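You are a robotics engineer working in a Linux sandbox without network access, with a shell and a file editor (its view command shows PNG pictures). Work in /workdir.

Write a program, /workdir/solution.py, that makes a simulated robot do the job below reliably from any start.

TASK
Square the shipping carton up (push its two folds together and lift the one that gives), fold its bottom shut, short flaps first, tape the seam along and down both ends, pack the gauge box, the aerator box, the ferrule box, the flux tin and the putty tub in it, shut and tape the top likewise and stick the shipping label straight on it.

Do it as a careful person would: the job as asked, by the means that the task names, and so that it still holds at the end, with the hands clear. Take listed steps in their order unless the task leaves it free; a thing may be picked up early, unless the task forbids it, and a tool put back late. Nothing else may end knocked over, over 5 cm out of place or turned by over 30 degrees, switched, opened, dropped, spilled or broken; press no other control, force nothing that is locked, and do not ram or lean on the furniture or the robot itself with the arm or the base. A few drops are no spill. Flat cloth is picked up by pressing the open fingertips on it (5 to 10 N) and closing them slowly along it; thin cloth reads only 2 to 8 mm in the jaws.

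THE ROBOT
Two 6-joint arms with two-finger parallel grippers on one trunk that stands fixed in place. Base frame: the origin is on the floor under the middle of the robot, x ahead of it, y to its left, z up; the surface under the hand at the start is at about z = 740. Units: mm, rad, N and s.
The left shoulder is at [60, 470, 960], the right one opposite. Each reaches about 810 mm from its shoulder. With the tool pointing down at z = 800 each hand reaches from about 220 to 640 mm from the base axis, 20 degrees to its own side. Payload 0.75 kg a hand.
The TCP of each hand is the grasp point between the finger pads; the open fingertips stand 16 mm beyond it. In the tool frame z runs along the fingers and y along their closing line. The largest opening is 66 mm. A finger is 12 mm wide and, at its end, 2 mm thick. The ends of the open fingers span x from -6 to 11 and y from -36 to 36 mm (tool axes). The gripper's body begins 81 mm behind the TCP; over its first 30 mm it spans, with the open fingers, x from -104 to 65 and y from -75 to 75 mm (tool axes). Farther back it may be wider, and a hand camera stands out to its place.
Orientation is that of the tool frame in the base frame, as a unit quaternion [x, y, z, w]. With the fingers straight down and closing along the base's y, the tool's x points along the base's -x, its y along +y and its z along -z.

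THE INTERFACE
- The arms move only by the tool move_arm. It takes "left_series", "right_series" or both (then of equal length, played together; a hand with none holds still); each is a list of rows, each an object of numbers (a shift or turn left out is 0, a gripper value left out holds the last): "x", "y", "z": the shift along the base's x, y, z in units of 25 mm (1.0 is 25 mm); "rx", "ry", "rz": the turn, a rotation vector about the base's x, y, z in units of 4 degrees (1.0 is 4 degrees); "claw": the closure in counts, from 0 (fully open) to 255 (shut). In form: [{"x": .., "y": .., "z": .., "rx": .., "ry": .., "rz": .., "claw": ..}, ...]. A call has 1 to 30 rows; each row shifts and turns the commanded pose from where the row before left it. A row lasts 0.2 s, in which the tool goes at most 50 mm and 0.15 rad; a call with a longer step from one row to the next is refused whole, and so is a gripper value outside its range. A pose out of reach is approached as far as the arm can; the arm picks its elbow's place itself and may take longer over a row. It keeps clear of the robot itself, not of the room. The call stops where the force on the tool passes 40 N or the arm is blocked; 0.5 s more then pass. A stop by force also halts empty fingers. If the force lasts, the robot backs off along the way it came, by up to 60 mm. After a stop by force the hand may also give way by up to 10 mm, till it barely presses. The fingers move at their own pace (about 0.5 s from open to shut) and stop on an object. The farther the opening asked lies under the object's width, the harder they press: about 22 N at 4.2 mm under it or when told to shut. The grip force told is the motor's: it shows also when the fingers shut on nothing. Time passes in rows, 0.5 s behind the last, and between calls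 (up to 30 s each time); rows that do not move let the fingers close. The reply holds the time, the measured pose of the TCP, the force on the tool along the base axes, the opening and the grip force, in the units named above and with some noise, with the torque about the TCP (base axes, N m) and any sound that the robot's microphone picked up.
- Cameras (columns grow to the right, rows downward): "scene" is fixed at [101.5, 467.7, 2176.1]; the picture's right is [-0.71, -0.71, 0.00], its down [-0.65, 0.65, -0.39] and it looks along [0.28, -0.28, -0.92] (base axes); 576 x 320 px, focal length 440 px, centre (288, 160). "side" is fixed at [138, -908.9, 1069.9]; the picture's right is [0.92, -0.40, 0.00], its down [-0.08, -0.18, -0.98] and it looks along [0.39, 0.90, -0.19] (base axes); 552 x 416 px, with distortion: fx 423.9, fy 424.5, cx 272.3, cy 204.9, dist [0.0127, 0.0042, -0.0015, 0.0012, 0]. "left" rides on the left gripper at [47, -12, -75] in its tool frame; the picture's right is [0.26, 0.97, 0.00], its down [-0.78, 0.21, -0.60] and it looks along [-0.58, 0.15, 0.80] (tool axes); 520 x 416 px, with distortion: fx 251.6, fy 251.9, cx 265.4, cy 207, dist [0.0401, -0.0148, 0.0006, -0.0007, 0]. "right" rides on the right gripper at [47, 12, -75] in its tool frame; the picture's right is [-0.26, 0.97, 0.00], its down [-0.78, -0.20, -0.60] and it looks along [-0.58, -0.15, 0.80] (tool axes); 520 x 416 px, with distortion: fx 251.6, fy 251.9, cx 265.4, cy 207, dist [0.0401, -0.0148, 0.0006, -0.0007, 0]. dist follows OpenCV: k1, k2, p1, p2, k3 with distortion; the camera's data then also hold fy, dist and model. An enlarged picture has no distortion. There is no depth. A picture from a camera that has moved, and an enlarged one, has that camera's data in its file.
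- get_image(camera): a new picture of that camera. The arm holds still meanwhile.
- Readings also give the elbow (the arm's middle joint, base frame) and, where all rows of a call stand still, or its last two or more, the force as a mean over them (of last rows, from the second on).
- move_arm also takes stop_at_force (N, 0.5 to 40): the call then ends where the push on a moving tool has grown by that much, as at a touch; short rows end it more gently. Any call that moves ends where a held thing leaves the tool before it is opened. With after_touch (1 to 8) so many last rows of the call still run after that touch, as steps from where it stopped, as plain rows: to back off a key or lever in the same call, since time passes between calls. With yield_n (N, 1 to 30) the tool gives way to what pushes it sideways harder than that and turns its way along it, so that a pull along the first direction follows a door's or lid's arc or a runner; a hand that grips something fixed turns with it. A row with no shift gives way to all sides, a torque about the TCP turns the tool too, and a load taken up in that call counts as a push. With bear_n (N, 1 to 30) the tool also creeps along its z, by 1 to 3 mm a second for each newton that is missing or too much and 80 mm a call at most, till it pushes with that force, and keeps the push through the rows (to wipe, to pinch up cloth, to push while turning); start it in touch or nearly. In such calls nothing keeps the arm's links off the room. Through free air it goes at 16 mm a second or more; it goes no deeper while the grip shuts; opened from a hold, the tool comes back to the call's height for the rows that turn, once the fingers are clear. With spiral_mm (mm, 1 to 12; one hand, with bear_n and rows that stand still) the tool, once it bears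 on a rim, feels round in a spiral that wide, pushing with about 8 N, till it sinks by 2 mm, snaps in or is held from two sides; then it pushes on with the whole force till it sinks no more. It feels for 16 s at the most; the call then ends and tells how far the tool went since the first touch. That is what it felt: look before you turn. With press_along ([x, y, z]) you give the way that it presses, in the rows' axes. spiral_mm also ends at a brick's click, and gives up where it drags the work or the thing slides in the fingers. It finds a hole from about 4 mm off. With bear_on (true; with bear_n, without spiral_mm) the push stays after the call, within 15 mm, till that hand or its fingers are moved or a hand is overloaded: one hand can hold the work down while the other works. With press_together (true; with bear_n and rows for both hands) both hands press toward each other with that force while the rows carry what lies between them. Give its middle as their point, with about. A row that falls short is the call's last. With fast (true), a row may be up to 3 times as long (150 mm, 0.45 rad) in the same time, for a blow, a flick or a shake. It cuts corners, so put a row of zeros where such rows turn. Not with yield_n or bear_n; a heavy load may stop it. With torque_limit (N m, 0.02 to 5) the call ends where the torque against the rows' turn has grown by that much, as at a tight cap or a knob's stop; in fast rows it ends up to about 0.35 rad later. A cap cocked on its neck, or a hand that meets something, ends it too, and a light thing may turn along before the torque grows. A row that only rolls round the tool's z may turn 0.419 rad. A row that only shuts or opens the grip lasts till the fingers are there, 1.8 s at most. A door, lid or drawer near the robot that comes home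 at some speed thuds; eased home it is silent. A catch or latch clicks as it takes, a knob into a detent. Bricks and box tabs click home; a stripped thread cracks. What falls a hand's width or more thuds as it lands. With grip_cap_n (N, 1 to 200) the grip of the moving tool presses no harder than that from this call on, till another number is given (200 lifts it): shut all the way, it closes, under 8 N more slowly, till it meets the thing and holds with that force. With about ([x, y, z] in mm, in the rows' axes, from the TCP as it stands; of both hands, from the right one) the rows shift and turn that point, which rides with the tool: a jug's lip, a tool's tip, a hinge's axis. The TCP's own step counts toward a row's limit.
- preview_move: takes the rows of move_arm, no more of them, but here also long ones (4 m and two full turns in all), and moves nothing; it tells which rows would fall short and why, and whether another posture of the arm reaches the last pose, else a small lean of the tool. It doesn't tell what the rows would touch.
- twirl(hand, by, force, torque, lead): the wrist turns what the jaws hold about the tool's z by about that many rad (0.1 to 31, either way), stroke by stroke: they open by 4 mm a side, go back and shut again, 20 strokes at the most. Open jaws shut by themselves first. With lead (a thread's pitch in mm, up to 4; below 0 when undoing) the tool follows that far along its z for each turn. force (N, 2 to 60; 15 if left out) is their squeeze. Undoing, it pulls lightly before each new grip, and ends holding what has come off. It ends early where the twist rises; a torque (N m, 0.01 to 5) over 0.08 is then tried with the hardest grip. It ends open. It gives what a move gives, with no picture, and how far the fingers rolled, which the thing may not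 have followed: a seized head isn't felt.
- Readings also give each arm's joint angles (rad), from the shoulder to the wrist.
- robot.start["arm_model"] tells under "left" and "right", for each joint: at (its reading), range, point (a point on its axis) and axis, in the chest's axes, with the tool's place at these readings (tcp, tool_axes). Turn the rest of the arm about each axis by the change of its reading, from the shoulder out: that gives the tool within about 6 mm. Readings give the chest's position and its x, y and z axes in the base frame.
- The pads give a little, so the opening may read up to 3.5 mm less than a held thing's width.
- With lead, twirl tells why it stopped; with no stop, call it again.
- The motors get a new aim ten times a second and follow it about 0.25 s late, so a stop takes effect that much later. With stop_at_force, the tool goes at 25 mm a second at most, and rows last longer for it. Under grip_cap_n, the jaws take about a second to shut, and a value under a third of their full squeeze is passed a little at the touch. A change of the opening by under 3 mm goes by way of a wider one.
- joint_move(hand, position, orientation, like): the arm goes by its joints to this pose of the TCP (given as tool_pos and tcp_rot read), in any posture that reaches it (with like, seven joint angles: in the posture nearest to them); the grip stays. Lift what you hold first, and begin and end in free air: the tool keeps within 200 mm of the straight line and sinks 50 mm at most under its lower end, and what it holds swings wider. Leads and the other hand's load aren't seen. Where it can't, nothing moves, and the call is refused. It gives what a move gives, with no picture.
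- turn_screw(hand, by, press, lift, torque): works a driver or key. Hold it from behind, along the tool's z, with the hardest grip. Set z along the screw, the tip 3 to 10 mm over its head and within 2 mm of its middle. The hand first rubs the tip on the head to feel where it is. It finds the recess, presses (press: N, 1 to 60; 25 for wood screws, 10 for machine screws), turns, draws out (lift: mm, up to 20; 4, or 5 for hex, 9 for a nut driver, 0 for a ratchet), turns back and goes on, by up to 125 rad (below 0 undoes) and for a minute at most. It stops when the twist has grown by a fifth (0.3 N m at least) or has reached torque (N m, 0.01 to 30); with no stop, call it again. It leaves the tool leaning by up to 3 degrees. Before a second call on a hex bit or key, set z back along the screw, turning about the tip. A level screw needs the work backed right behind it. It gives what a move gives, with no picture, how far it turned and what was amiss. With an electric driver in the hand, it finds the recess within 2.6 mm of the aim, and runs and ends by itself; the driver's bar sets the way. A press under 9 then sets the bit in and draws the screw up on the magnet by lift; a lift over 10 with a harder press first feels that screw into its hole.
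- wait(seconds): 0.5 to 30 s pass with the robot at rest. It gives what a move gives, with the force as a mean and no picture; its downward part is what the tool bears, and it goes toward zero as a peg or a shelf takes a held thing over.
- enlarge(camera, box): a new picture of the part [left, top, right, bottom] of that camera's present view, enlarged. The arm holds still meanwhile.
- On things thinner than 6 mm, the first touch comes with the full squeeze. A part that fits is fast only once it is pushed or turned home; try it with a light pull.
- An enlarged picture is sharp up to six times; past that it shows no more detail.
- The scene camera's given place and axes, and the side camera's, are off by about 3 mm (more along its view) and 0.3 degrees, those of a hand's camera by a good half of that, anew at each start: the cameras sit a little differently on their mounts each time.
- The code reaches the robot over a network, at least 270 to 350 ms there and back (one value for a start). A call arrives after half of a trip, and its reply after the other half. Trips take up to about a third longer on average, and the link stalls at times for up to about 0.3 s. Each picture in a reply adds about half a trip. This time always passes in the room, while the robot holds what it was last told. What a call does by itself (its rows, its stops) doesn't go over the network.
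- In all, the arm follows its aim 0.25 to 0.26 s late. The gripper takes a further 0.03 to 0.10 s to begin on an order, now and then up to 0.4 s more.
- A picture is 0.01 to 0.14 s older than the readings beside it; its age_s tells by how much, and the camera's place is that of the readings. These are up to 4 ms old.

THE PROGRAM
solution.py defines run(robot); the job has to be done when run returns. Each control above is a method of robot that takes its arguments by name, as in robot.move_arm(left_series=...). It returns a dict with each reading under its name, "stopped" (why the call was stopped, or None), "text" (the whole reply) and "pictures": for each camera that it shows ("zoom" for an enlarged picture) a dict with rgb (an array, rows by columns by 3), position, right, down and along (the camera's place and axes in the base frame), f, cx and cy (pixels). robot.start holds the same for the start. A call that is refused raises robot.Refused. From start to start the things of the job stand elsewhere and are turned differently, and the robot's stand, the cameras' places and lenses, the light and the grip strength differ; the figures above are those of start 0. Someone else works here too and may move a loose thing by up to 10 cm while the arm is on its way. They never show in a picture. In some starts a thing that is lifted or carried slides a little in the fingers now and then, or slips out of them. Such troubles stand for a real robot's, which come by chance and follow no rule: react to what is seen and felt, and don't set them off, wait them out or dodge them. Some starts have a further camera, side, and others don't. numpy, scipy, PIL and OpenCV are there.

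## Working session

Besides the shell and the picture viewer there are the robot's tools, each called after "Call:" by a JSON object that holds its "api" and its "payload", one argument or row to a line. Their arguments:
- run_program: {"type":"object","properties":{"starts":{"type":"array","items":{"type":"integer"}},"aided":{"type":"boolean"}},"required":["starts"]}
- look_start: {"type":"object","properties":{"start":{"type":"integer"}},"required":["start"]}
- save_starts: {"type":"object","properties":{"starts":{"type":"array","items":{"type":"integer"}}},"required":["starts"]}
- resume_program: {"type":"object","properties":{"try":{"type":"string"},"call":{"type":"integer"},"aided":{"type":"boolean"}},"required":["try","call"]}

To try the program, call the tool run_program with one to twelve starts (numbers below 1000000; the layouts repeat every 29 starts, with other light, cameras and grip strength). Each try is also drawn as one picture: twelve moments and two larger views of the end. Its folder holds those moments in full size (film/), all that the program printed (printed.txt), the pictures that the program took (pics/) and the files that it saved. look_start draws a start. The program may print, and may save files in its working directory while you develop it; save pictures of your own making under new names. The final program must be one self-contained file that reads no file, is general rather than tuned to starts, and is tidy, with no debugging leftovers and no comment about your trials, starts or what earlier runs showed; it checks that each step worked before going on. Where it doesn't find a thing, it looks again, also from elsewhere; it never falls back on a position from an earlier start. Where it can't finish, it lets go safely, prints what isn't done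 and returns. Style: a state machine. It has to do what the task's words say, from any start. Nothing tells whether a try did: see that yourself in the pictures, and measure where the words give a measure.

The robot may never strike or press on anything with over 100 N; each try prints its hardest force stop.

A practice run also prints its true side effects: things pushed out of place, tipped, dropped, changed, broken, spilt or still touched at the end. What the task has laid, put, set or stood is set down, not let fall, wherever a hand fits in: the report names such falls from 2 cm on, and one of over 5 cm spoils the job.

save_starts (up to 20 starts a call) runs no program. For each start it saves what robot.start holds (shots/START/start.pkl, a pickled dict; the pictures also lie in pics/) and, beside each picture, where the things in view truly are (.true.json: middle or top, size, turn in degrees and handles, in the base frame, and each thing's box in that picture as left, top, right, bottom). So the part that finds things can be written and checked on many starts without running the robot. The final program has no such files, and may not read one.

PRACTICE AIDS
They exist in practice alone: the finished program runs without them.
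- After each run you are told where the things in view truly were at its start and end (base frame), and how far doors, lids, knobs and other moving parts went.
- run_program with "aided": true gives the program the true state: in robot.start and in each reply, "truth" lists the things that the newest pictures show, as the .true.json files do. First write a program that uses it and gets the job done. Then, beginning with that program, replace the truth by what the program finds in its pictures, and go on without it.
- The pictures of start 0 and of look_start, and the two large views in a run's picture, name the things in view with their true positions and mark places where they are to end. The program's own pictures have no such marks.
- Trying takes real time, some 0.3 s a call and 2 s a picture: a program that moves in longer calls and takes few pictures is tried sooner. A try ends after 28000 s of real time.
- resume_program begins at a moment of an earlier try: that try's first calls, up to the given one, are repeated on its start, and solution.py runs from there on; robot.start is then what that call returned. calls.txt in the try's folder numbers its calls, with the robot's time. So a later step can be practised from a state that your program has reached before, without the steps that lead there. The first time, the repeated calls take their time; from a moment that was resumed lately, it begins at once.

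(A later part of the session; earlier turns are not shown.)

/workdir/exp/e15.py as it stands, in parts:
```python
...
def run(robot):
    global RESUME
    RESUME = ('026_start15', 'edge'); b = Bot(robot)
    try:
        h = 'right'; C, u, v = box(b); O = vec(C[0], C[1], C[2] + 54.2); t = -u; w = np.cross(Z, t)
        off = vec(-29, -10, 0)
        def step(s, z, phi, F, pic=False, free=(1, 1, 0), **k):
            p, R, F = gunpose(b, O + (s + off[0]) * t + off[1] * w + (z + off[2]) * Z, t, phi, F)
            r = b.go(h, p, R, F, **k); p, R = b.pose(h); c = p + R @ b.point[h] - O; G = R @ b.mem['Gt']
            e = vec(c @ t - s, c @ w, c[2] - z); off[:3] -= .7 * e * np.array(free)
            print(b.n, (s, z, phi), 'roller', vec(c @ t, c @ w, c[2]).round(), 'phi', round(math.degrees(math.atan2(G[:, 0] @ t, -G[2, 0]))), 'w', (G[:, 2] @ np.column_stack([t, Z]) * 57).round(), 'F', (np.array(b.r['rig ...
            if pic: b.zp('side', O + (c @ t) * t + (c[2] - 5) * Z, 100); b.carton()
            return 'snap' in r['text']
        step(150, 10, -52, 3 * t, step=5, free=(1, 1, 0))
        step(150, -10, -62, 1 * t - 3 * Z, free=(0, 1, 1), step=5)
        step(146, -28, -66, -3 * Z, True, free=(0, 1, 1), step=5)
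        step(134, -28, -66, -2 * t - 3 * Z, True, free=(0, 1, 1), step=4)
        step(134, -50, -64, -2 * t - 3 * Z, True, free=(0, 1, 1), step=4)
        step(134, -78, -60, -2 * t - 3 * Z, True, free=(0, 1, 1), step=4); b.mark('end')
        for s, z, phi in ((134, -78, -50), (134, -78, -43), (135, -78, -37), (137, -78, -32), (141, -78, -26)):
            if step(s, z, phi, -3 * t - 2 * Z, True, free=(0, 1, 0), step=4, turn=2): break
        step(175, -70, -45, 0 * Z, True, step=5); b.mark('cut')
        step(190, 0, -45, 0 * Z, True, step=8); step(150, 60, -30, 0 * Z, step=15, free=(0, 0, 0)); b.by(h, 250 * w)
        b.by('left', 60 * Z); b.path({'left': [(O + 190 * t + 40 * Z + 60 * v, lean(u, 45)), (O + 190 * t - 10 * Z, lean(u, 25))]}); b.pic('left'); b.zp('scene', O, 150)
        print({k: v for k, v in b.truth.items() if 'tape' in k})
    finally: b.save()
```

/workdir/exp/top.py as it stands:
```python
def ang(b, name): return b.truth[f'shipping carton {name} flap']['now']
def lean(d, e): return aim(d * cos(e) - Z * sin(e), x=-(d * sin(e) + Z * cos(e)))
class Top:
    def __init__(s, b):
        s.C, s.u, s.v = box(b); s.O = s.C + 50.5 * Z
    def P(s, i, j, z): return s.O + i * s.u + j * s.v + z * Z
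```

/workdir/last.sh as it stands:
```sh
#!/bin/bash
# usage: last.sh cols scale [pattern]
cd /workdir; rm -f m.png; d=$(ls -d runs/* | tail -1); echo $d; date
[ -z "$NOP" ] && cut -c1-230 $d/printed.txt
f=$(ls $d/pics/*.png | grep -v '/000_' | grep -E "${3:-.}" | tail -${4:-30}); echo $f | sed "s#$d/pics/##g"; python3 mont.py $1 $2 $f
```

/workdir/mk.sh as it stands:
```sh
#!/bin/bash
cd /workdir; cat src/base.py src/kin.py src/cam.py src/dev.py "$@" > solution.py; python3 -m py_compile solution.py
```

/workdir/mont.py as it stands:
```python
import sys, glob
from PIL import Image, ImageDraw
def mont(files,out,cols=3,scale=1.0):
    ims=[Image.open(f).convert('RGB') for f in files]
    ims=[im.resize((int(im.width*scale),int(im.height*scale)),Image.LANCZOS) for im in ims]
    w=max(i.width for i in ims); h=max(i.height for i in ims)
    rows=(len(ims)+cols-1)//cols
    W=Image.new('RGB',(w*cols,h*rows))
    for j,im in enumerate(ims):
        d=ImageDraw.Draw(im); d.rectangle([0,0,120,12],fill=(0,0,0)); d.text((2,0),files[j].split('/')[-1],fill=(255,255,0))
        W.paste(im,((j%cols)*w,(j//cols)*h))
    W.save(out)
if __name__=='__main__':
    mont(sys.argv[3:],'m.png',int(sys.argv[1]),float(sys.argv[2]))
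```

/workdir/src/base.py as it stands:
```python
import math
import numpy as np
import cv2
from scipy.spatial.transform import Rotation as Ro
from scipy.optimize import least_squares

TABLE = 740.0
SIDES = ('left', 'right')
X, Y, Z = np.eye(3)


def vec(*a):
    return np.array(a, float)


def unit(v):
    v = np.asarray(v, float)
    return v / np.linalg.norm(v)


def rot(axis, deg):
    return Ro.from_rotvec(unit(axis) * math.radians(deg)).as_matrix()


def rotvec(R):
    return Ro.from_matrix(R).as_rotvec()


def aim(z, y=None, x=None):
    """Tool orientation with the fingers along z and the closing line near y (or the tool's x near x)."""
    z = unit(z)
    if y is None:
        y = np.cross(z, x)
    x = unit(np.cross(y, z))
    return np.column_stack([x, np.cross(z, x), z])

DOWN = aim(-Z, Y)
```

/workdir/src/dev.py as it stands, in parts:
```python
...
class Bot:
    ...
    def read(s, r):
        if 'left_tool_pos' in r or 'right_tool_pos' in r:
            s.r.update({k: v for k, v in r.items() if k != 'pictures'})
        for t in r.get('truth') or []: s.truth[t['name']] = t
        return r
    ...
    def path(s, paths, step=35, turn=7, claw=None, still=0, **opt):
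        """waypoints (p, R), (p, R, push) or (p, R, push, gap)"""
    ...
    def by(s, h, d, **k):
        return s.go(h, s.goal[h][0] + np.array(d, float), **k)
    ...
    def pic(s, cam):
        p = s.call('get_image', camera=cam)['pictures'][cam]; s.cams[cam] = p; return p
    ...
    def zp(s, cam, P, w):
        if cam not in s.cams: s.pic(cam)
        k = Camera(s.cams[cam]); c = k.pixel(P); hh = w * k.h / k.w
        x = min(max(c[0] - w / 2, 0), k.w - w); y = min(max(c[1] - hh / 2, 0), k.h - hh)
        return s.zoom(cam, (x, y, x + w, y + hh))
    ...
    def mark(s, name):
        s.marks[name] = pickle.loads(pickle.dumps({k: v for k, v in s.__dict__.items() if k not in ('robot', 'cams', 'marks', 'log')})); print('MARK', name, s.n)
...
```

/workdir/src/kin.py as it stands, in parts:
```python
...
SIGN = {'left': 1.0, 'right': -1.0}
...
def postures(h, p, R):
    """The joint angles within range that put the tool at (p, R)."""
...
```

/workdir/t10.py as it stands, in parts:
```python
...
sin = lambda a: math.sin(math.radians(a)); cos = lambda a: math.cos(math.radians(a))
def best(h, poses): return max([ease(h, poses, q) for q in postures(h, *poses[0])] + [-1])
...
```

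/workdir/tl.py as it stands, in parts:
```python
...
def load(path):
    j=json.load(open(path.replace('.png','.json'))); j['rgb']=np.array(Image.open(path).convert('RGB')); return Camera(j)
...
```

Call:
{"api": "resume_program", "payload": {
  "try": "026_start15",
  "call": 216,
  "aided": true
}}

```text
start 15: the program ran to its end; ended at 526 s after 32 calls; force stops 0; side effects: sold gun is still touched; picture: runs/029_start15/film.png
truly, at the start (base frame, mm): shipping carton middle [488.0, -7.0, 742.0], turned -87.0 degrees; gauge box middle [335.0, 358.0, 758.0], turned 168.0 degrees; shipping carton inside top [443.0, -10.0, 828.0], turned -87.0 degrees; aerator box middle [601.0, 275.0, 755.0], turned -17.0 degrees; ferrule box middle [498.0, 234.0, 754.0], turned 122.0 degrees; flux tin middle [503.0, 367.0, 752.0], turned -37.0 degrees; putty tub middle [379.0, 246.0, 759.0], turned 8.0 degrees; shipping label middle [698.0, -391.0, 815.0], turned -83.0 degrees; shipping carton front bottom flap middle [394.0, -12.0, 742.0], turned to 0.0 degrees (shut 90.0, open 0.0); shipping carton left bottom flap middle [396.0, 23.0, 749.0], turned to 0.0 degrees (shut 90.0, open 0.0); shipping carton back bottom flap middle [402.0, -182.0, 752.0], turned to 0.0 degrees (shut 90.0, open 0.0); shipping carton left wall middle [486.0, 28.0, 749.0], turned to 2.0 degrees (shut 90.0, open 0.0); shipping carton right bottom flap middle [408.0, -217.0, 745.0], turned to -0.0 degrees (shut 90.0, open 0.0); shipping carton back wall middle [496.0, -177.0, 752.0], turned to 178.0 degrees (shut 90.0, open 0.0); shipping carton right wall middle [498.0, -212.0, 745.0], turned to 2.0 degrees (shut 90.0, open 0.0); shipping carton left top flap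 middle [576.0, 32.0, 749.0], turned to 0.0 degrees (shut 90.0, open 0.0)
truly, at the end (base frame, mm): shipping carton middle [413.0, -196.0, 876.0], turned -27.0 degrees; gauge box middle [335.0, 358.0, 758.0], turned 168.0 degrees; shipping carton inside top [452.0, -119.0, 921.0], turned -27.0 degrees; aerator box middle [601.0, 275.0, 755.0], turned -17.0 degrees; ferrule box middle [498.0, 180.0, 754.0], turned 124.0 degrees; flux tin middle [503.0, 367.0, 752.0], turned -37.0 degrees; putty tub middle [379.0, 246.0, 759.0], turned 8.0 degrees; shipping label middle [698.0, -391.0, 815.0], turned -83.0 degrees; shipping carton left wall middle [344.0, -64.0, 876.0], turned to 89.9 degrees (shut 90.0, open 0.0); red tape gun middle [185.0, -264.0, 1157.0], turned -26.0 degrees; shipping carton left bottom flap middle [382.0, -83.0, 923.0], turned to 90.0 degrees (shut 90.0, open 0.0); shipping carton left top flap middle [344.0, -64.0, 787.0], turned to -0.2 degrees (shut 90.0, open 0.0); shipping carton front bottom flap middle [432.0, -158.0, 927.0], turned to 89.8 degrees (shut 90.0, open 0.0); shipping carton back bottom flap middle [472.0, -80.0, 927.0], turned to 90.3 degrees (shut 90.0, open 0.0); shipping carton back wall middle [492.0, -42.0, 876.0], turned to 90.1 degrees (shut 90.0, open 0.0); shipping carton front top flap middle [413.0, -196.0, 783.0], turned to -0.2 degrees (shut 90.0, open 0.0)
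truly, parts that move: shipping carton front bottom flap turns from 90 (shut) to 0 (open) degrees: 0 at the start, 0 to 90.2 on the way, 89.8 at the end; shipping carton left bottom flap turns from 90 (shut) to 0 (open) degrees: 0 at the start, 0 to 90 on the way, 90 at the end; shipping carton back bottom flap turns from 90 (shut) to 0 (open) degrees: 0 at the start, 0 to 90.3 on the way, 90.3 at the end; shipping carton left wall turns from 90 (shut) to 0 (open) degrees: 2 at the start, 2 to 89.9 on the way, 89.9 at the end; shipping carton right bottom flap turns from 90 (shut) to 0 (open) degrees: -0 at the start, -0 to 90 on the way, 90 at the end; shipping carton back wall turns from 90 (shut) to 0 (open) degrees: 178 at the start, 90.1 to 178 on the way, 90.1 at the end; shipping carton right wall turns from 90 (shut) to 0 (open) degrees: 2 at the start, 2 to 89.9 on the way, 89.9 at the end; shipping carton left top flap turns from 90 (shut) to 0 (open) degrees: 0 at the start, -0.2 to 0 on the way, -0.2 at the end
76.0], -27.0, 90]
218 (150, 10, -52) roller [149.  -3.  15.] phi -49 w [-1.  2.] F [-5. 10. -6.] 21.8 [] [-28.  -8.   0.]
219 (150, -10, -62) roller [143.   2. -14.] phi -59 w [0. 2.] F [ 0. -2. -1.] 21.8 [] [-28. -10.   3.]
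220 (146, -28, -66) roller [140.   1. -27.] phi -63 w [-0.  2.] F [ 3. -1. -1.] 22.0 [] [-28. -10.   2.]
    bb=90 fb=90 lb=90 lw=90 rb=90 [[412.0, -196.0, 876.0], -27.0, 90]
223 (134, -28, -66) roller [134.  -2. -32.] phi -63 w [-1.  3.] F [ 14. -10.  -6.] 22.9 ['snap, rip'] [-28.  -9.   5.]
    bb=90 fb=90 lb=90 lw=90 rb=90 [[412.0, -196.0, 876.0], -27.0, 90]
225 (134, -50, -64) roller [132.   1. -48.] phi -62 w [-1.  3.] F [12. -9. -6.] 22.9 [] [-28.  -9.   4.]
    bb=90 fb=90 lb=90 lw=90 rb=90 [[412.0, -196.0, 876.0], -27.0, 90]
227 (134, -78, -60) roller [131.   2. -76.] phi -58 w [-0.  3.] F [12. -9. -5.] 22.9 [] [-28. -11.   2.]
    bb=90 fb=90 lb=90 lw=90 rb=90 [[412.0, -196.0, 876.0], -27.0, 90]
MARK end 228
229 (134, -78, -50) roller [129.  -1. -67.] phi -50 w [-1.  3.] F [11. -6. -5.] 22.9 [] [-28. -10.   2.]
    bb=90 fb=90 lb=90 lw=90 rb=90 [[412.0, -196.0, 876.0], -27.0, 90]
231 (134, -78, -43) roller [135.  -4. -64.] phi -43 w [-2.  2.] F [11. -1. -5.] 22.9 [] [-28.  -7.   2.]
    bb=90 fb=90 lb=90 lw=90 rb=90 [[413.0, -196.0, 876.0], -27.0, 90]
233 (135, -78, -37) roller [139.  -4. -61.] phi -36 w [-3.  2.] F [13. -3. -1.] 23.6 [] [-28.  -5.   2.]
    bb=90 fb=90 lb=90 lw=90 rb=90 [[413.0, -196.0, 876.0], -27.0, 90]
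235 (137, -78, -32) roller [141.  -3. -57.] phi -31 w [-2.  1.] F [12. -3. -1.] 23.6 [] [-28.  -2.   2.]
    bb=90 fb=90 lb=90 lw=90 rb=90 [[413.0, -196.0, 876.0], -27.0, 90]
237 (141, -78, -26) roller [143.  -2. -52.] phi -25 w [-3.  1.] F [11. -0.  0.] 23.6 [] [-28.  -1.   2.]
    bb=90 fb=90 lb=90 lw=90 rb=90 [[413.0, -196.0, 876.0], -27.0, 90]
239 (175, -70, -45) roller [157.  10. -54.] phi -44 w [0. 2.] F [-5.  9. -6.] 23.5 [] [-16.  -8.   2.]
    bb=90 fb=90 lb=90 lw=90 rb=90 [[413.0, -196.0, 876.0], -27.0, 90]
MARK cut 240
241 (190, 0, -45) roller [184.   0.  14.] phi -45 w [0. 2.] F [-7. 10. -8.] 23.5 [] [-12.  -8.   2.]
    bb=90 fb=90 lb=90 lw=90 rb=90 [[413.0, -196.0, 876.0], -27.0, 90]
243 (150, 60, -30) roller [149.  -3.  76.] phi -30 w [-0.  3.] F [ -1.   7. -12.] 22.7 ['snap'] [-12.  -8.   2.]
{'red tape gun': {'name': 'red tape gun', 'centre': [185.0, -264.0, 1157.0], 'size': [307.0, 125.0, 58.0], 'yaw': -26.0, 'tilt': 90, 'foot_top_z': [992.0, 1323.0], 'handles': [[136.0, -240.0, 1235.0]]}}
```

```bash
cd /workdir && NOP=1 ./last.sh 4 0.7 'zoom|left' 13; head -12 runs/029*/printed.txt
```

```text
runs/029_start15
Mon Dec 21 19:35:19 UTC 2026
268_zoom.png 270_zoom.png 272_zoom.png 274_zoom.png 276_zoom.png 278_zoom.png 281_zoom.png 283_zoom.png 285_zoom.png 287_zoom.png 289_zoom.png 294_left.png 295_zoom.png
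    bb=90 fb=90 lb=90 lw=90 rb=90 [[412.0, -196.0, 876.0], -27.0, 90]
218 (150, 10, -52) roller [149.  -3.  15.] phi -49 w [-1.  2.] F [-5. 10. -6.] 21.8 [] [-28.  -8.   0.]
219 (150, -10, -62) roller [143.   2. -14.] phi -59 w [0. 2.] F [ 0. -2. -1.] 21.8 [] [-28. -10.   3.]
220 (146, -28, -66) roller [140.   1. -27.] phi -63 w [-0.  2.] F [ 3. -1. -1.] 22.0 [] [-28. -10.   2.]
    bb=90 fb=90 lb=90 lw=90 rb=90 [[412.0, -196.0, 876.0], -27.0, 90]
223 (134, -28, -66) roller [134.  -2. -32.] phi -63 w [-1.  3.] F [ 14. -10.  -6.] 22.9 ['snap, rip'] [-28.  -9.   5.]
    bb=90 fb=90 lb=90 lw=90 rb=90 [[412.0, -196.0, 876.0], -27.0, 90]
225 (134, -50, -64) roller [132.   1. -48.] phi -62 w [-1.  3.] F [12. -9. -6.] 22.9 [] [-28.  -9.   4.]
    bb=90 fb=90 lb=90 lw=90 rb=90 [[412.0, -196.0, 876.0], -27.0, 90]
227 (134, -78, -60) roller [131.   2. -76.] phi -58 w [-0.  3.] F [12. -9. -5.] 22.9 [] [-28. -11.   2.]
    bb=90 fb=90 lb=90 lw=90 rb=90 [[412.0, -196.0, 876.0], -27.0, 90]
MARK end 228
```

View /workdir/m.png

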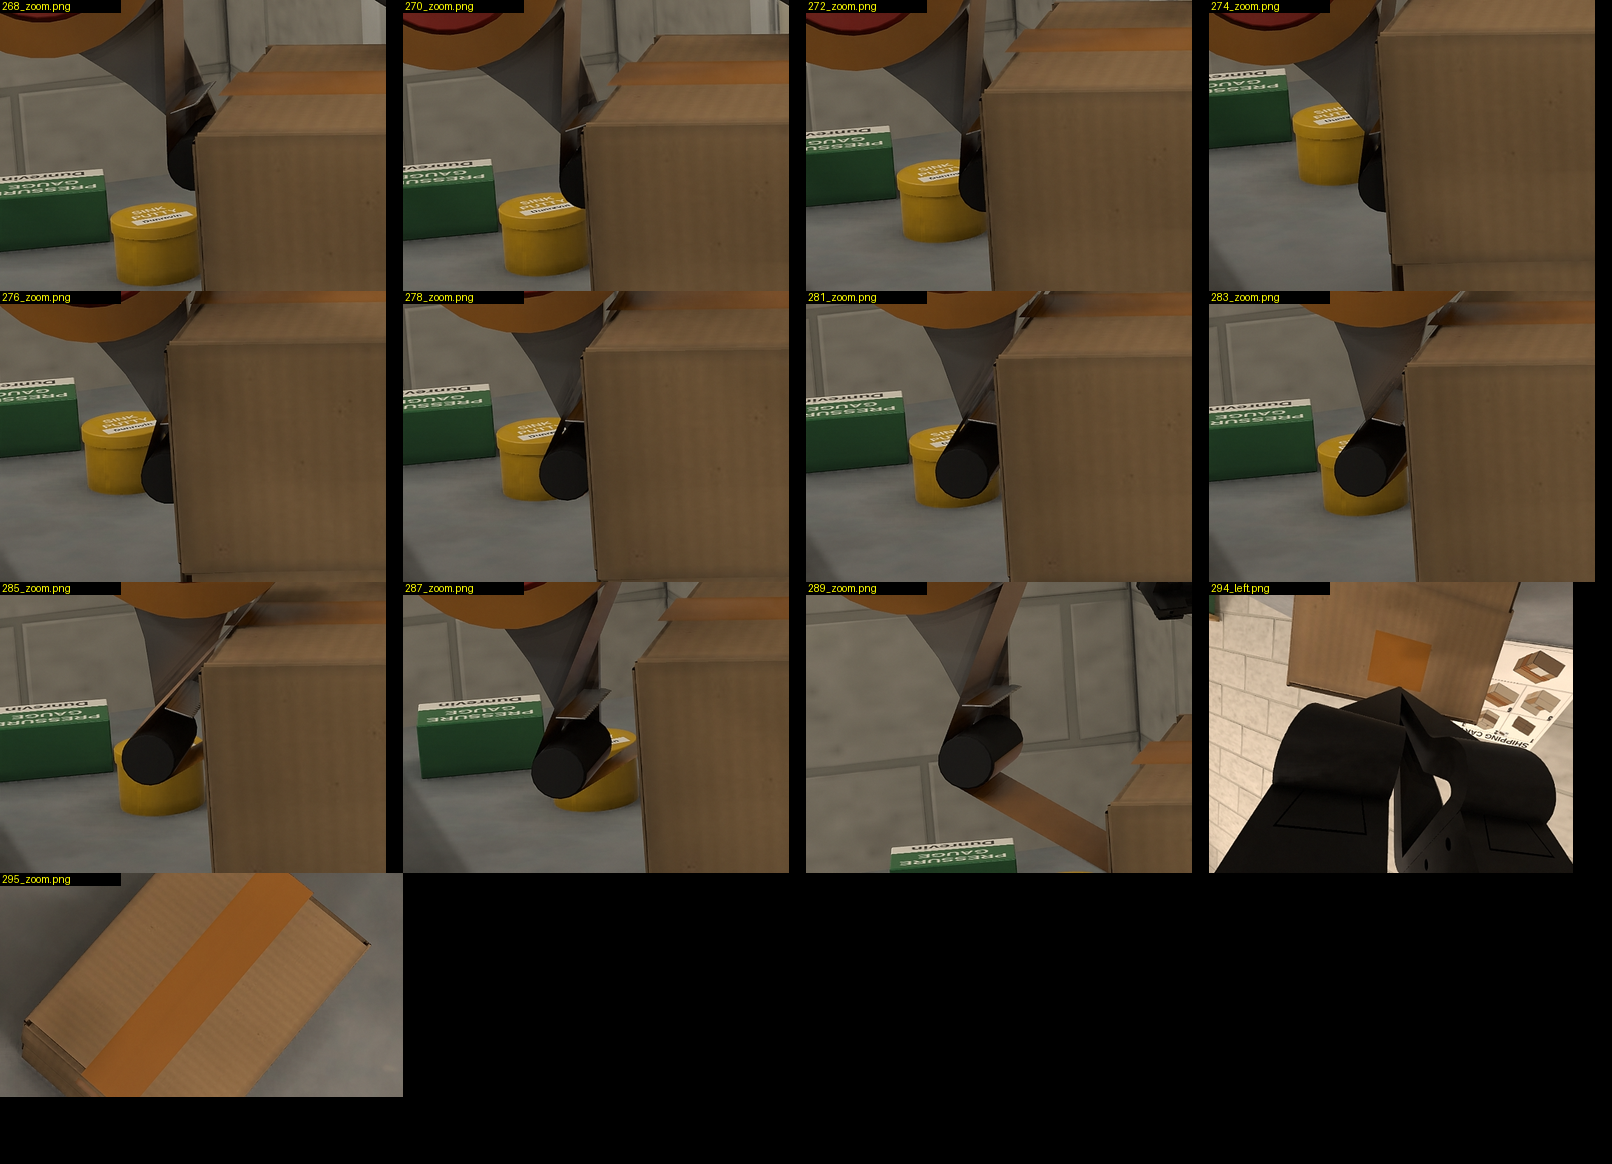

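```bash
cd /workdir && python3 - <<'EOF'
s=open('exp/e15.py').read()
a=s.index("        step(150, 10, -52"); e=s.index("        print({k: v")
s=s[:a]+'''        step(146, 10, -50, 3 * t, step=5, free=(1, 1, 0))
        step(146, -10, -56, 1 * t - 3 * Z, True, free=(0, 1, 0), step=5)
        step(132, -10, -58, -3 * t - 3 * Z, True, free=(0, 1, 0), step=4)
        step(132, -22, -58, -5 * t - 3 * Z, True, free=(0, 1, 0), step=4)
        step(132, -42, -58, -5 * t - 3 * Z, True, free=(0, 1, 1), step=4); b.mark('end')
        step(146, -48, -52, 1 * t - 3 * Z, free=(0, 1, 1), step=4)
        step(148, -74, -38, 1 * t - 3 * Z, True, free=(0, 1, 1), step=4)
        for s in (144, 140, 136, 132, 128):
            if step(s, -74, -38, - 3 * Z, True, free=(0, 1, 1), step=4, turn=2): break
        step(175, -70, -45, 0 * Z, True, step=5); b.mark('cut')
        step(190, 0, -45, 0 * Z, step=8); step(150, 60, -30, 0 * Z, step=15, free=(0, 0, 0)); b.by(h, 250 * w)
        b.by('left', 60 * Z); b.path({'left': [(O + 190 * t + 40 * Z + 60 * v, lean(u, 45)), (O + 170 * t + 15 * Z, lean(u, 25))]}); b.pic('left'); b.zp('scene', O + 100 * t, 70)
'''+s[e:]
open('exp/e15.py','w').write(s)
EOF
./mk.sh exp/top.py exp/gun.py exp/e15.py
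```

```text
(no output)
```

Call:
{"api": "resume_program", "payload": {
  "try": "026_start15",
  "call": 216,
  "aided": true
}}

```text
start 15: the program ran to its end; ended at 522 s after 33 calls; force stops 0; side effects: sold gun is still touched; picture: runs/030_start15/film.png
truly, at the start (base frame, mm): shipping carton middle [488.0, -7.0, 742.0], turned -87.0 degrees; gauge box middle [335.0, 358.0, 758.0], turned 168.0 degrees; shipping carton inside top [443.0, -10.0, 828.0], turned -87.0 degrees; aerator box middle [601.0, 275.0, 755.0], turned -17.0 degrees; ferrule box middle [498.0, 234.0, 754.0], turned 122.0 degrees; flux tin middle [503.0, 367.0, 752.0], turned -37.0 degrees; putty tub middle [379.0, 246.0, 759.0], turned 8.0 degrees; shipping label middle [698.0, -391.0, 815.0], turned -83.0 degrees; shipping carton front bottom flap middle [394.0, -12.0, 742.0], turned to 0.0 degrees (shut 90.0, open 0.0); shipping carton left bottom flap middle [396.0, 23.0, 749.0], turned to 0.0 degrees (shut 90.0, open 0.0); shipping carton back bottom flap middle [402.0, -182.0, 752.0], turned to 0.0 degrees (shut 90.0, open 0.0); shipping carton left wall middle [486.0, 28.0, 749.0], turned to 2.0 degrees (shut 90.0, open 0.0); shipping carton right bottom flap middle [408.0, -217.0, 745.0], turned to -0.0 degrees (shut 90.0, open 0.0); shipping carton back wall middle [496.0, -177.0, 752.0], turned to 178.0 degrees (shut 90.0, open 0.0); shipping carton right wall middle [498.0, -212.0, 745.0], turned to 2.0 degrees (shut 90.0, open 0.0); shipping carton left top flap middle [576.0, 32.0, 749.0], turned to 0.0 degrees (shut 90.0, open 0.0)
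truly, at the end (base frame, mm): shipping carton middle [416.0, -198.0, 876.0], turned -26.0 degrees; gauge box middle [335.0, 358.0, 758.0], turned 168.0 degrees; shipping carton inside top [455.0, -120.0, 921.0], turned -26.0 degrees; aerator box middle [601.0, 275.0, 755.0], turned -17.0 degrees; ferrule box middle [498.0, 180.0, 754.0], turned 124.0 degrees; flux tin middle [503.0, 367.0, 752.0], turned -37.0 degrees; putty tub middle [379.0, 246.0, 759.0], turned 8.0 degrees; shipping label middle [698.0, -391.0, 815.0], turned -83.0 degrees; shipping carton left wall middle [346.0, -66.0, 876.0], turned to 89.8 degrees (shut 90.0, open 0.0); red tape gun middle [187.0, -262.0, 1146.0], turned -27.0 degrees; shipping carton left bottom flap middle [384.0, -85.0, 923.0], turned to 90.0 degrees (shut 90.0, open 0.0); shipping carton left top flap middle [345.0, -66.0, 787.0], turned to -0.2 degrees (shut 90.0, open 0.0); shipping carton front bottom flap middle [435.0, -159.0, 927.0], turned to 90.0 degrees (shut 90.0, open 0.0); shipping carton back bottom flap middle [474.0, -81.0, 927.0], turned to 90.3 degrees (shut 90.0, open 0.0); shipping carton back wall middle [493.0, -43.0, 876.0], turned to 90.2 degrees (shut 90.0, open 0.0); shipping carton right bottom flap middle [525.0, -155.0, 923.0], turned to 90.0 degrees (shut 90.0, open 0.0)
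truly, parts that move: shipping carton front bottom flap turns from 90 (shut) to 0 (open) degrees: 0 at the start, 0 to 90.2 on the way, 90 at the end; shipping carton left bottom flap turns from 90 (shut) to 0 (open) degrees: 0 at the start, 0 to 90 on the way, 90 at the end; shipping carton back bottom flap turns from 90 (shut) to 0 (open) degrees: 0 at the start, 0 to 90.3 on the way, 90.3 at the end; shipping carton left wall turns from 90 (shut) to 0 (open) degrees: 2 at the start, 2 to 89.9 on the way, 89.8 at the end; shipping carton right bottom flap turns from 90 (shut) to 0 (open) degrees: -0 at the start, -0 to 90 on the way, 90 at the end; shipping carton back wall turns from 90 (shut) to 0 (open) degrees: 178 at the start, 90.2 to 178 on the way, 90.2 at the end; shipping carton right wall turns from 90 (shut) to 0 (open) degrees: 2 at the start, 2 to 89.8 on the way, 89.8 at the end; shipping carton left top flap turns from 90 (shut) to 0 (open) degrees: 0 at the start, -0.2 to 0 on the way, -0.2 at the end
 [] [-29.  -8.   0.]
219 (146, -10, -56) roller [143.   3. -11.] phi -53 w [0. 2.] F [ 1. -2. -1.] 22.0 [] [-29. -10.   0.]
    bb=90 fb=90 lb=90 lw=90 rb=90 [[412.0, -196.0, 876.0], -27.0, 90]
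222 (132, -10, -58) roller [130.  -1. -10.] phi -56 w [-1.  3.] F [ 7. -0.  1.] 23.2 ['rip'] [-29.  -9.   0.]
    bb=90 fb=90 lb=90 lw=90 rb=90 [[412.0, -196.0, 876.0], -27.0, 90]
224 (132, -22, -58) roller [126.  -0. -19.] phi -56 w [-1.  3.] F [ 8. -0. -0.] 23.6 [] [-29.  -9.   0.]
    bb=90 fb=90 lb=90 lw=90 rb=90 [[415.0, -197.0, 876.0], -27.0, 90]
226 (132, -42, -58) roller [125.   0. -38.] phi -56 w [-1.  3.] F [10.  1.  0.] 23.6 ['rip'] [-29.  -9.  -3.]
    bb=90 fb=90 lb=90 lw=90 rb=90 [[416.0, -198.0, 876.0], -26.0, 90]
MARK end 227
228 (146, -48, -52) roller [137.   3. -55.] phi -50 w [1. 3.] F [ 2. -3. -9.] 23.4 [] [-29. -11.   2.]
229 (148, -74, -38) roller [146.   4. -72.] phi -36 w [1. 3.] F [ 5. -9. -5.] 23.4 [] [-29. -14.   0.]
    bb=90 fb=90 lb=90 lw=90 rb=90 [[416.0, -198.0, 876.0], -26.0, 90]
231 (144, -74, -38) roller [145.  -1. -71.] phi -36 w [-0.  3.] F [ 6. -4. -2.] 23.4 [] [-29. -13.  -2.]
    bb=90 fb=90 lb=90 lw=90 rb=90 [[416.0, -198.0, 876.0], -26.0, 90]
233 (140, -74, -38) roller [145.  -3. -72.] phi -36 w [-1.  3.] F [  8. -10.  -0.] 23.3 [] [-29. -10.  -3.]
    bb=90 fb=90 lb=90 lw=90 rb=90 [[416.0, -198.0, 876.0], -26.0, 90]
235 (136, -74, -38) roller [145.  -2. -72.] phi -36 w [-1.  2.] F [  9. -10.  -0.] 23.3 [] [-29.  -9.  -5.]
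    bb=90 fb=90 lb=90 lw=90 rb=90 [[416.0, -198.0, 876.0], -26.0, 90]
237 (132, -74, -38) roller [145.  -2. -72.] phi -35 w [-2.  2.] F [ 10. -10.   1.] 23.3 [] [-29.  -8.  -6.]
    bb=90 fb=90 lb=90 lw=90 rb=90 [[416.0, -198.0, 876.0], -26.0, 90]
239 (128, -74, -38) roller [146.  -3. -72.] phi -35 w [-2.  2.] F [11. -9.  2.] 23.3 [] [-29.  -6.  -8.]
    bb=90 fb=90 lb=90 lw=90 rb=90 [[416.0, -198.0, 876.0], -26.0, 90]
241 (175, -70, -45) roller [155.   5. -64.] phi -45 w [1. 2.] F [-5.  8. -5.] 23.3 [] [-14. -10.  -8.]
    bb=90 fb=90 lb=90 lw=90 rb=90 [[416.0, -198.0, 876.0], -26.0, 90]
MARK cut 242
243 (190, 0, -45) roller [185.  -1.   7.] phi -45 w [0. 2.] F [-6. 10. -9.] 23.3 [] [-11.  -9.  -8.]
244 (150, 60, -30) roller [150.  -2.  63.] phi -30 w [0. 3.] F [ 0. -0. -8.] 23.0 ['snap'] [-11.  -9.  -8.]
{'red tape gun': {'name': 'red tape gun', 'centre': [187.0, -262.0, 1146.0], 'size': [307.0, 125.0, 58.0], 'yaw': -27.0, 'tilt': 90, 'foot_top_z': [980.0, 1311.0], 'handles': [[139.0, -237.0, 1224.0]]}}
```

```bash
cd /workdir && NOP=1 ./last.sh 4 0.7 'zoom|left' 12; head -3 runs/030*/printed.txt
```

```text
runs/030_start15
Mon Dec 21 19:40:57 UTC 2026
269_zoom.png 271_zoom.png 273_zoom.png 276_zoom.png 278_zoom.png 280_zoom.png 283_zoom.png 285_zoom.png 287_zoom.png 289_zoom.png 295_left.png 296_zoom.png
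    bb=90 fb=90 lb=90 lw=90 rb=90 [[412.0, -196.0, 876.0], -27.0, 90]
218 (146, 10, -50) roller [145.  -3.  14.] phi -48 w [-1.  2.] F [-5. 10. -6.] 21.8 [] [-29.  -8.   0.]
219 (146, -10, -56) roller [143.   3. -11.] phi -53 w [0. 2.] F [ 1. -2. -1.] 22.0 [] [-29. -10.   0.]
```

View /workdir/m.png

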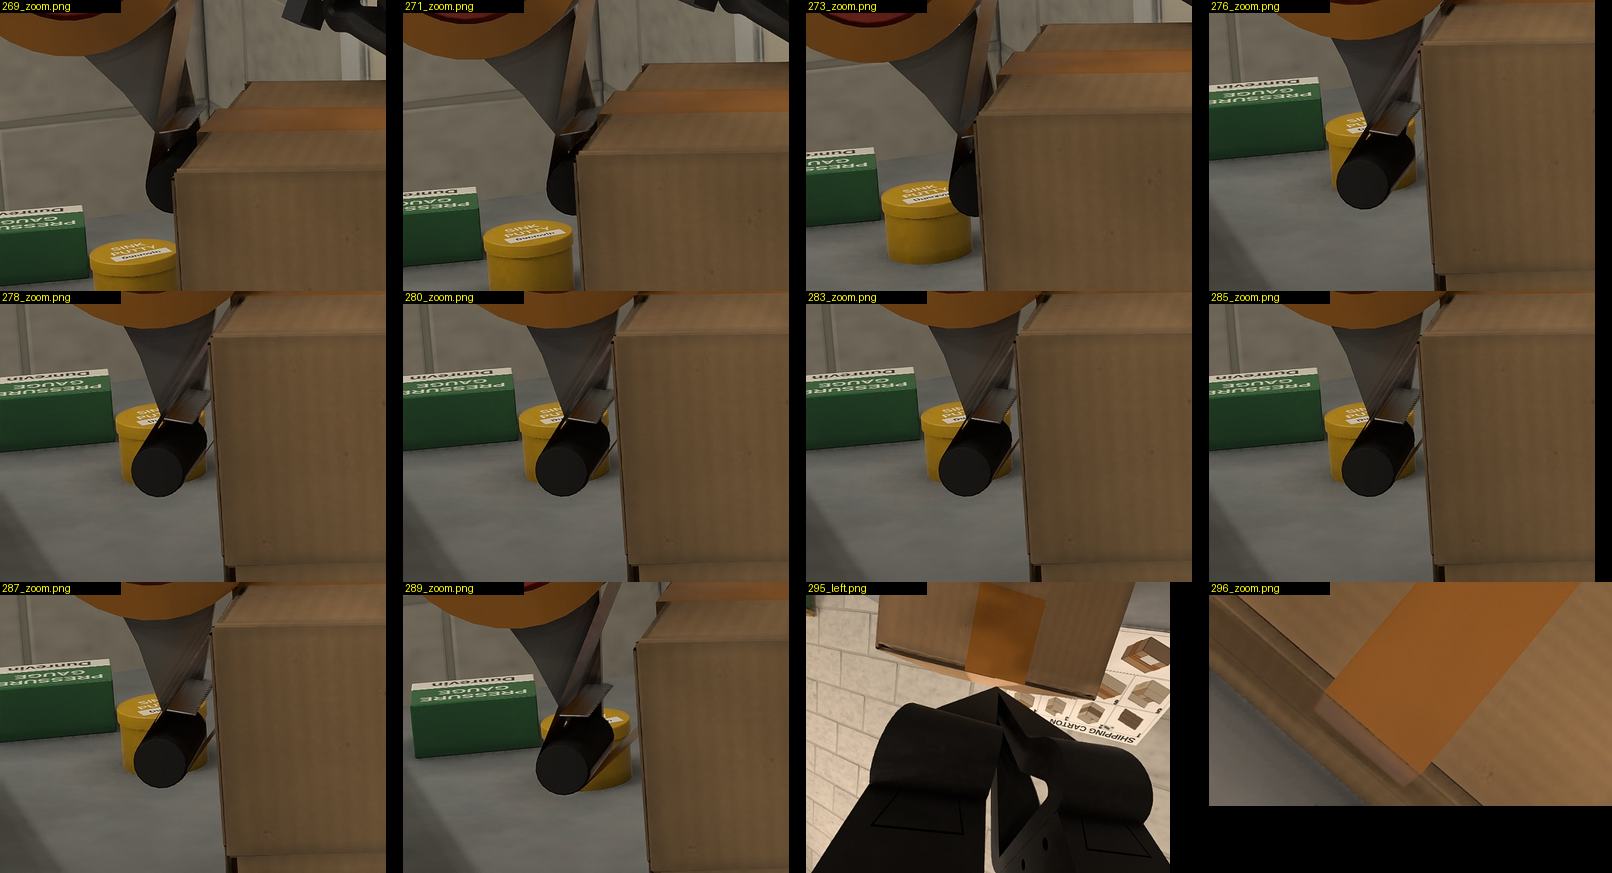

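```bash
cd /workdir
ls pics | head; ls runs/003_start0/pics runs/004_start0/pics 2>/dev/null | head -30
```

```text
(no output)
```

```bash
cd /workdir
cat > t15.py <<'EOF'
exec(open('t10.py').read().split("if __name__")[0])
def flip(h, C0, y0, C1, y1, sg, fl, e0=35, e1=32):
    out = []
    for k in np.linspace(0, 1, 9):
        a = y0 + (y1 - y0) * k; u = vec(cos(a), sin(a), 0); v = np.cross(Z, u); Q = rot(v, sg * 180 * k); e = e0 * cos(180 * k) if k < .5 else e1 * cos(180 * k)
        R = aim(-SIGN[h] * v * cos(e) - Q @ Z * sin(e), y=fl * Q @ u); p = C0 + (C1 - C0) * k + Z * 85 * sin(180 * k) ** .5 + SIGN[h] * 85 * v
        out.append((p - 16 * R[:, 2], R))
    return out
for C1, y1 in (((400, 30), -28), ((400, 30), -10), ((400, 30), -45)):
  for e in (35, 50):
    print(C1, y1, e, {(h[0], sg, fl): round(best(h, flip(h, vec(415, -130, 861), -28, vec(*C1, 809), y1, sg, fl, e)), 2) for h in SIDES for sg in (1, -1) for fl in (1, -1)})
for h in SIDES:
  for p, R in flip(h, vec(415, -130, 861), -28, vec(400, 30, 809), -28, 1, 1): print(h, R[:, 0], postures(h, p, R))
import json
for s in range(29):
    T = {}
    for c in ('left', 'right', 'scene'):
        for t in json.load(open(f'shots/{s}/pics/000_{c}.true.json'))['things']: T[t['name']] = t
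    print(s, T['shipping carton']['centre'][:2], T['shipping carton']['yaw'], [(int(T[n]['centre'][0]), int(T[n]['centre'][1]), int(np.hypot(T[n]['centre'][0] - 60, T[n]['centre'][1] - 470))) for n in ('gauge box', 'aerator box', 'ferrule box', 'flux tin', 'putty tub') if n in T])
EOF
python3 t15.py 2>&1 | sed 's/np.float64//g; s/array//g'
```

```text
(400, 30) -28 35 {('l', 1, 1): -1, ('l', 1, -1): -1, ('l', -1, 1): -1, ('l', -1, -1): -1, ('r', 1, 1): (0.43), ('r', 1, -1): -1.0, ('r', -1, 1): -1.0, ('r', -1, -1): (0.08)}
(400, 30) -28 50 {('l', 1, 1): -1, ('l', 1, -1): -1, ('l', -1, 1): -1, ('l', -1, -1): -1, ('r', 1, 1): (0.26), ('r', 1, -1): -1.0, ('r', -1, 1): (-0.03), ('r', -1, -1): (-0.03)}
(400, 30) -10 35 {('l', 1, 1): -1, ('l', 1, -1): -1, ('l', -1, 1): -1, ('l', -1, -1): -1, ('r', 1, 1): (0.46), ('r', 1, -1): (0.28), ('r', -1, 1): (0.12), ('r', -1, -1): (0.38)}
(400, 30) -10 50 {('l', 1, 1): -1, ('l', 1, -1): -1, ('l', -1, 1): -1, ('l', -1, -1): -1, ('r', 1, 1): (0.26), ('r', 1, -1): (0.26), ('r', -1, 1): -1.0, ('r', -1, -1): -1.0}
(400, 30) -45 35 {('l', 1, 1): -1, ('l', 1, -1): -1, ('l', -1, 1): -1, ('l', -1, -1): -1, ('r', 1, 1): (0.46), ('r', 1, -1): (0.2), ('r', -1, 1): -1.0, ('r', -1, -1): -1.0}
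(400, 30) -45 50 {('l', 1, 1): -1, ('l', 1, -1): -1, ('l', -1, 1): -1, ('l', -1, -1): -1, ('r', 1, 1): (0.26), ('r', 1, -1): (0.2), ('r', -1, 1): (-0.04), ('r', -1, -1): -1.0}
left [ 0.27  0.51 -0.82] []
left [-0.03  0.62 -0.78] []
left [-0.37  0.67 -0.64] []
left [-0.68  0.63 -0.37] []
left [-0.88  0.47  0.  ] [([ 0.48,  1.03,  1.04,  1.57,  1.58, -0.5 ]), ([ 0.48,  1.03,  1.04, -1.57, -1.58,  2.64])]
left [-0.9   0.24  0.37] [([ 0.46,  0.84,  1.4 ,  1.61,  1.39, -0.29]), ([ 0.46,  0.84,  1.4 , -1.53, -1.39,  2.85])]
left [-0.76 -0.03  0.65] [([0.44, 0.72, 1.56, 1.51, 1.21, 0.08])]
left [-0.53 -0.28  0.8 ] [([0.43, 0.71, 1.52, 1.27, 1.17, 0.57]), ([ 0.43,  0.71,  1.52, -1.88, -1.17, -2.57])]
left [-0.25 -0.47  0.85] [([0.41, 0.88, 1.34, 1.07, 1.3 , 0.97]), ([ 0.41,  0.88,  1.34, -2.07, -1.3 , -2.17])]
right [0.27 0.51 0.82] [([0.44, 0.17, 2.46, 2.1 , 0.61, 0.54]), ([ 0.44,  0.17,  2.46, -1.04, -0.61, -2.6 ])]
right [0.54 0.32 0.78] [([0.37, 0.14, 2.34, 1.7 , 0.79, 1.24]), ([ 0.37,  0.14,  2.34, -1.44, -0.79, -1.9 ])]
right [0.76 0.07 0.64] [([0.35, 0.25, 2.32, 1.86, 1.04, 1.41]), ([ 0.35,  0.25,  2.32, -1.28, -1.04, -1.74])]
right [ 0.9  -0.22  0.37] [([0.44, 0.36, 2.38, 2.21, 1.23, 1.5 ]), ([ 0.44,  0.36,  2.38, -0.93, -1.23, -1.64])]
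right [ 0.88 -0.47 -0.  ] [([0.64, 0.42, 2.45, 2.69, 1.33, 1.69]), ([ 0.64,  0.42,  2.45, -0.45, -1.33, -1.45])]
right [ 0.7  -0.61 -0.37] [([ 0.86,  0.39,  2.44, -0.02, -1.18, -1.18])]
right [ 0.4  -0.65 -0.65] [([ 0.98,  0.34,  2.36, -2.91,  0.86,  2.21]), ([ 0.98,  0.34,  2.36,  0.24, -0.86, -0.93])]
right [ 0.06 -0.59 -0.8 ] [([ 0.97,  0.34,  2.25, -2.97,  0.55,  2.6 ]), ([ 0.97,  0.34,  2.25,  0.17, -0.55, -0.54])]
right [-0.25 -0.47 -0.85] [([ 0.89,  0.52,  2.14,  2.82,  0.55, -2.97]), ([ 0.89,  0.52,  2.14, -0.32, -0.55,  0.17])]
0 [379.0, 128.0] -83.0 [(425, 324, 393), (404, 440, 345), (682, 135, 706), (520, 387, 467), (704, 331, 658)]
1 [436.0, -150.0] -62.0 [(580, 297, 548), (397, 50, 538), (575, 39, 671), (665, 182, 670), (486, 147, 534)]
2 [432.0, -112.0] -66.0 [(388, 145, 461), (390, 324, 360), (617, 134, 650), (497, 313, 464), (528, 186, 547)]
3 [452.0, 60.0] -105.0 [(454, 269, 442), (305, 434, 247), (653, 153, 672), (407, 416, 351), (514, 388, 461)]
4 [445.0, -24.0] -98.0 [(410, 257, 409), (541, 210, 546), (617, 213, 613), (386, 354, 346), (562, 388, 508)]
5 [386.0, -5.0] -81.0 [(640, 77, 700), (339, 270, 343), (490, 203, 506), (441, 348, 400), (606, 197, 610)]
6 [425.0, 85.0] -90.0 [(303, 319, 286), (304, 497, 245), (638, 124, 673), (430, 446, 370), (513, 296, 485)]
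7 [475.0, 35.0] -90.0 [(387, 424, 330), (664, 185, 667), (496, 188, 519), (501, 453, 441), (329, 314, 310)]
8 [478.0, -64.0] -100.0 [(413, 167, 465), (431, 379, 381), (511, 271, 492), (609, 277, 581), (645, 174, 655)]
9 [414.0, -94.0] -96.0 [(512, 193, 530), (374, 309, 352), (340, 104, 460), (611, -72, 772), (505, 292, 479)]
10 [425.0, -15.0] -90.0 [(327, 349, 293), (602, 144, 632), (319, 196, 377), (473, 355, 428), (606, -27, 738)]
11 [456.0, -42.0] -118.0 [(390, 207, 421), (433, 336, 396), (336, 312, 318), (633, 78, 694), (628, 190, 633)]
12 [383.0, -56.0] -64.0 [(390, 231, 407), (499, 333, 459), (611, 237, 598), (353, 342, 319), (484, 213, 495)]
13 [406.0, 24.0] -78.0 [(325, 267, 333), (411, 349, 371), (449, 222, 461), (440, 432, 381), (625, 321, 584)]
14 [439.0, -28.0] -108.0 [(635, 246, 617), (495, 185, 520), (636, -88, 801), (342, 251, 357), (498, 357, 452)]
15 [488.0, -7.0] -87.0 [(335, 358, 296), (601, 275, 575), (498, 234, 497), (503, 367, 454), (379, 246, 389)]
16 [425.0, 85.0] -90.0 [(422, 314, 394), (537, 458, 477), (648, 235, 633), (658, 333, 613), (618, 110, 664)]
17 [480.0, 83.0] -94.0 [(309, 357, 273), (303, 449, 243), (445, 265, 436), (430, 487, 370), (543, 478, 483)]
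18 [465.0, 8.0] -96.0 [(347, 232, 372), (398, 384, 348), (450, 286, 431), (625, 279, 596), (608, 358, 559)]
19 [413.0, -105.0] -72.0 [(364, 180, 420), (505, 350, 460), (462, 106, 542), (347, 309, 329), (494, 198, 512)]
20 [454.0, -73.0] -82.0 [(307, 222, 350), (510, 358, 463), (544, 136, 588), (313, 340, 284), (397, 196, 434)]
21 [439.0, -49.0] -99.0 [(300, 127, 418), (384, 374, 337), (588, 353, 540), (480, 307, 450), (452, 208, 471)]
22 [425.0, 100.0] -87.0 [(403, 310, 378), (434, 407, 379), (318, 434, 260), (612, 287, 581), (663, 98, 708)]
23 [356.0, 89.0] -89.0 [(394, 296, 376), (321, 405, 268), (578, 156, 605), (444, 421, 387), (518, 237, 513)]
24 [475.0, -115.0] -90.0 [(338, 273, 340), (615, 56, 692), (587, 252, 570), (400, 158, 461), (670, 161, 683)]
25 [449.0, -13.0] -91.0 [(314, 259, 330), (427, 409, 372), (492, 221, 498), (511, 403, 455), (589, 272, 564)]
26 [443.0, 22.0] -84.0 [(318, 185, 384), (291, 348, 261), (480, 402, 425), (379, 347, 341), (464, 222, 474)]
27 [475.0, 85.0] -90.0 [(636, 384, 582), (502, 259, 489), (669, 204, 664), (530, 353, 484), (423, 497, 364)]
28 [448.0, 68.0] -83.0 [(402, 351, 362), (570, 261, 551), (585, 484, 525), (614, 121, 654), (282, 434, 224)]
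```

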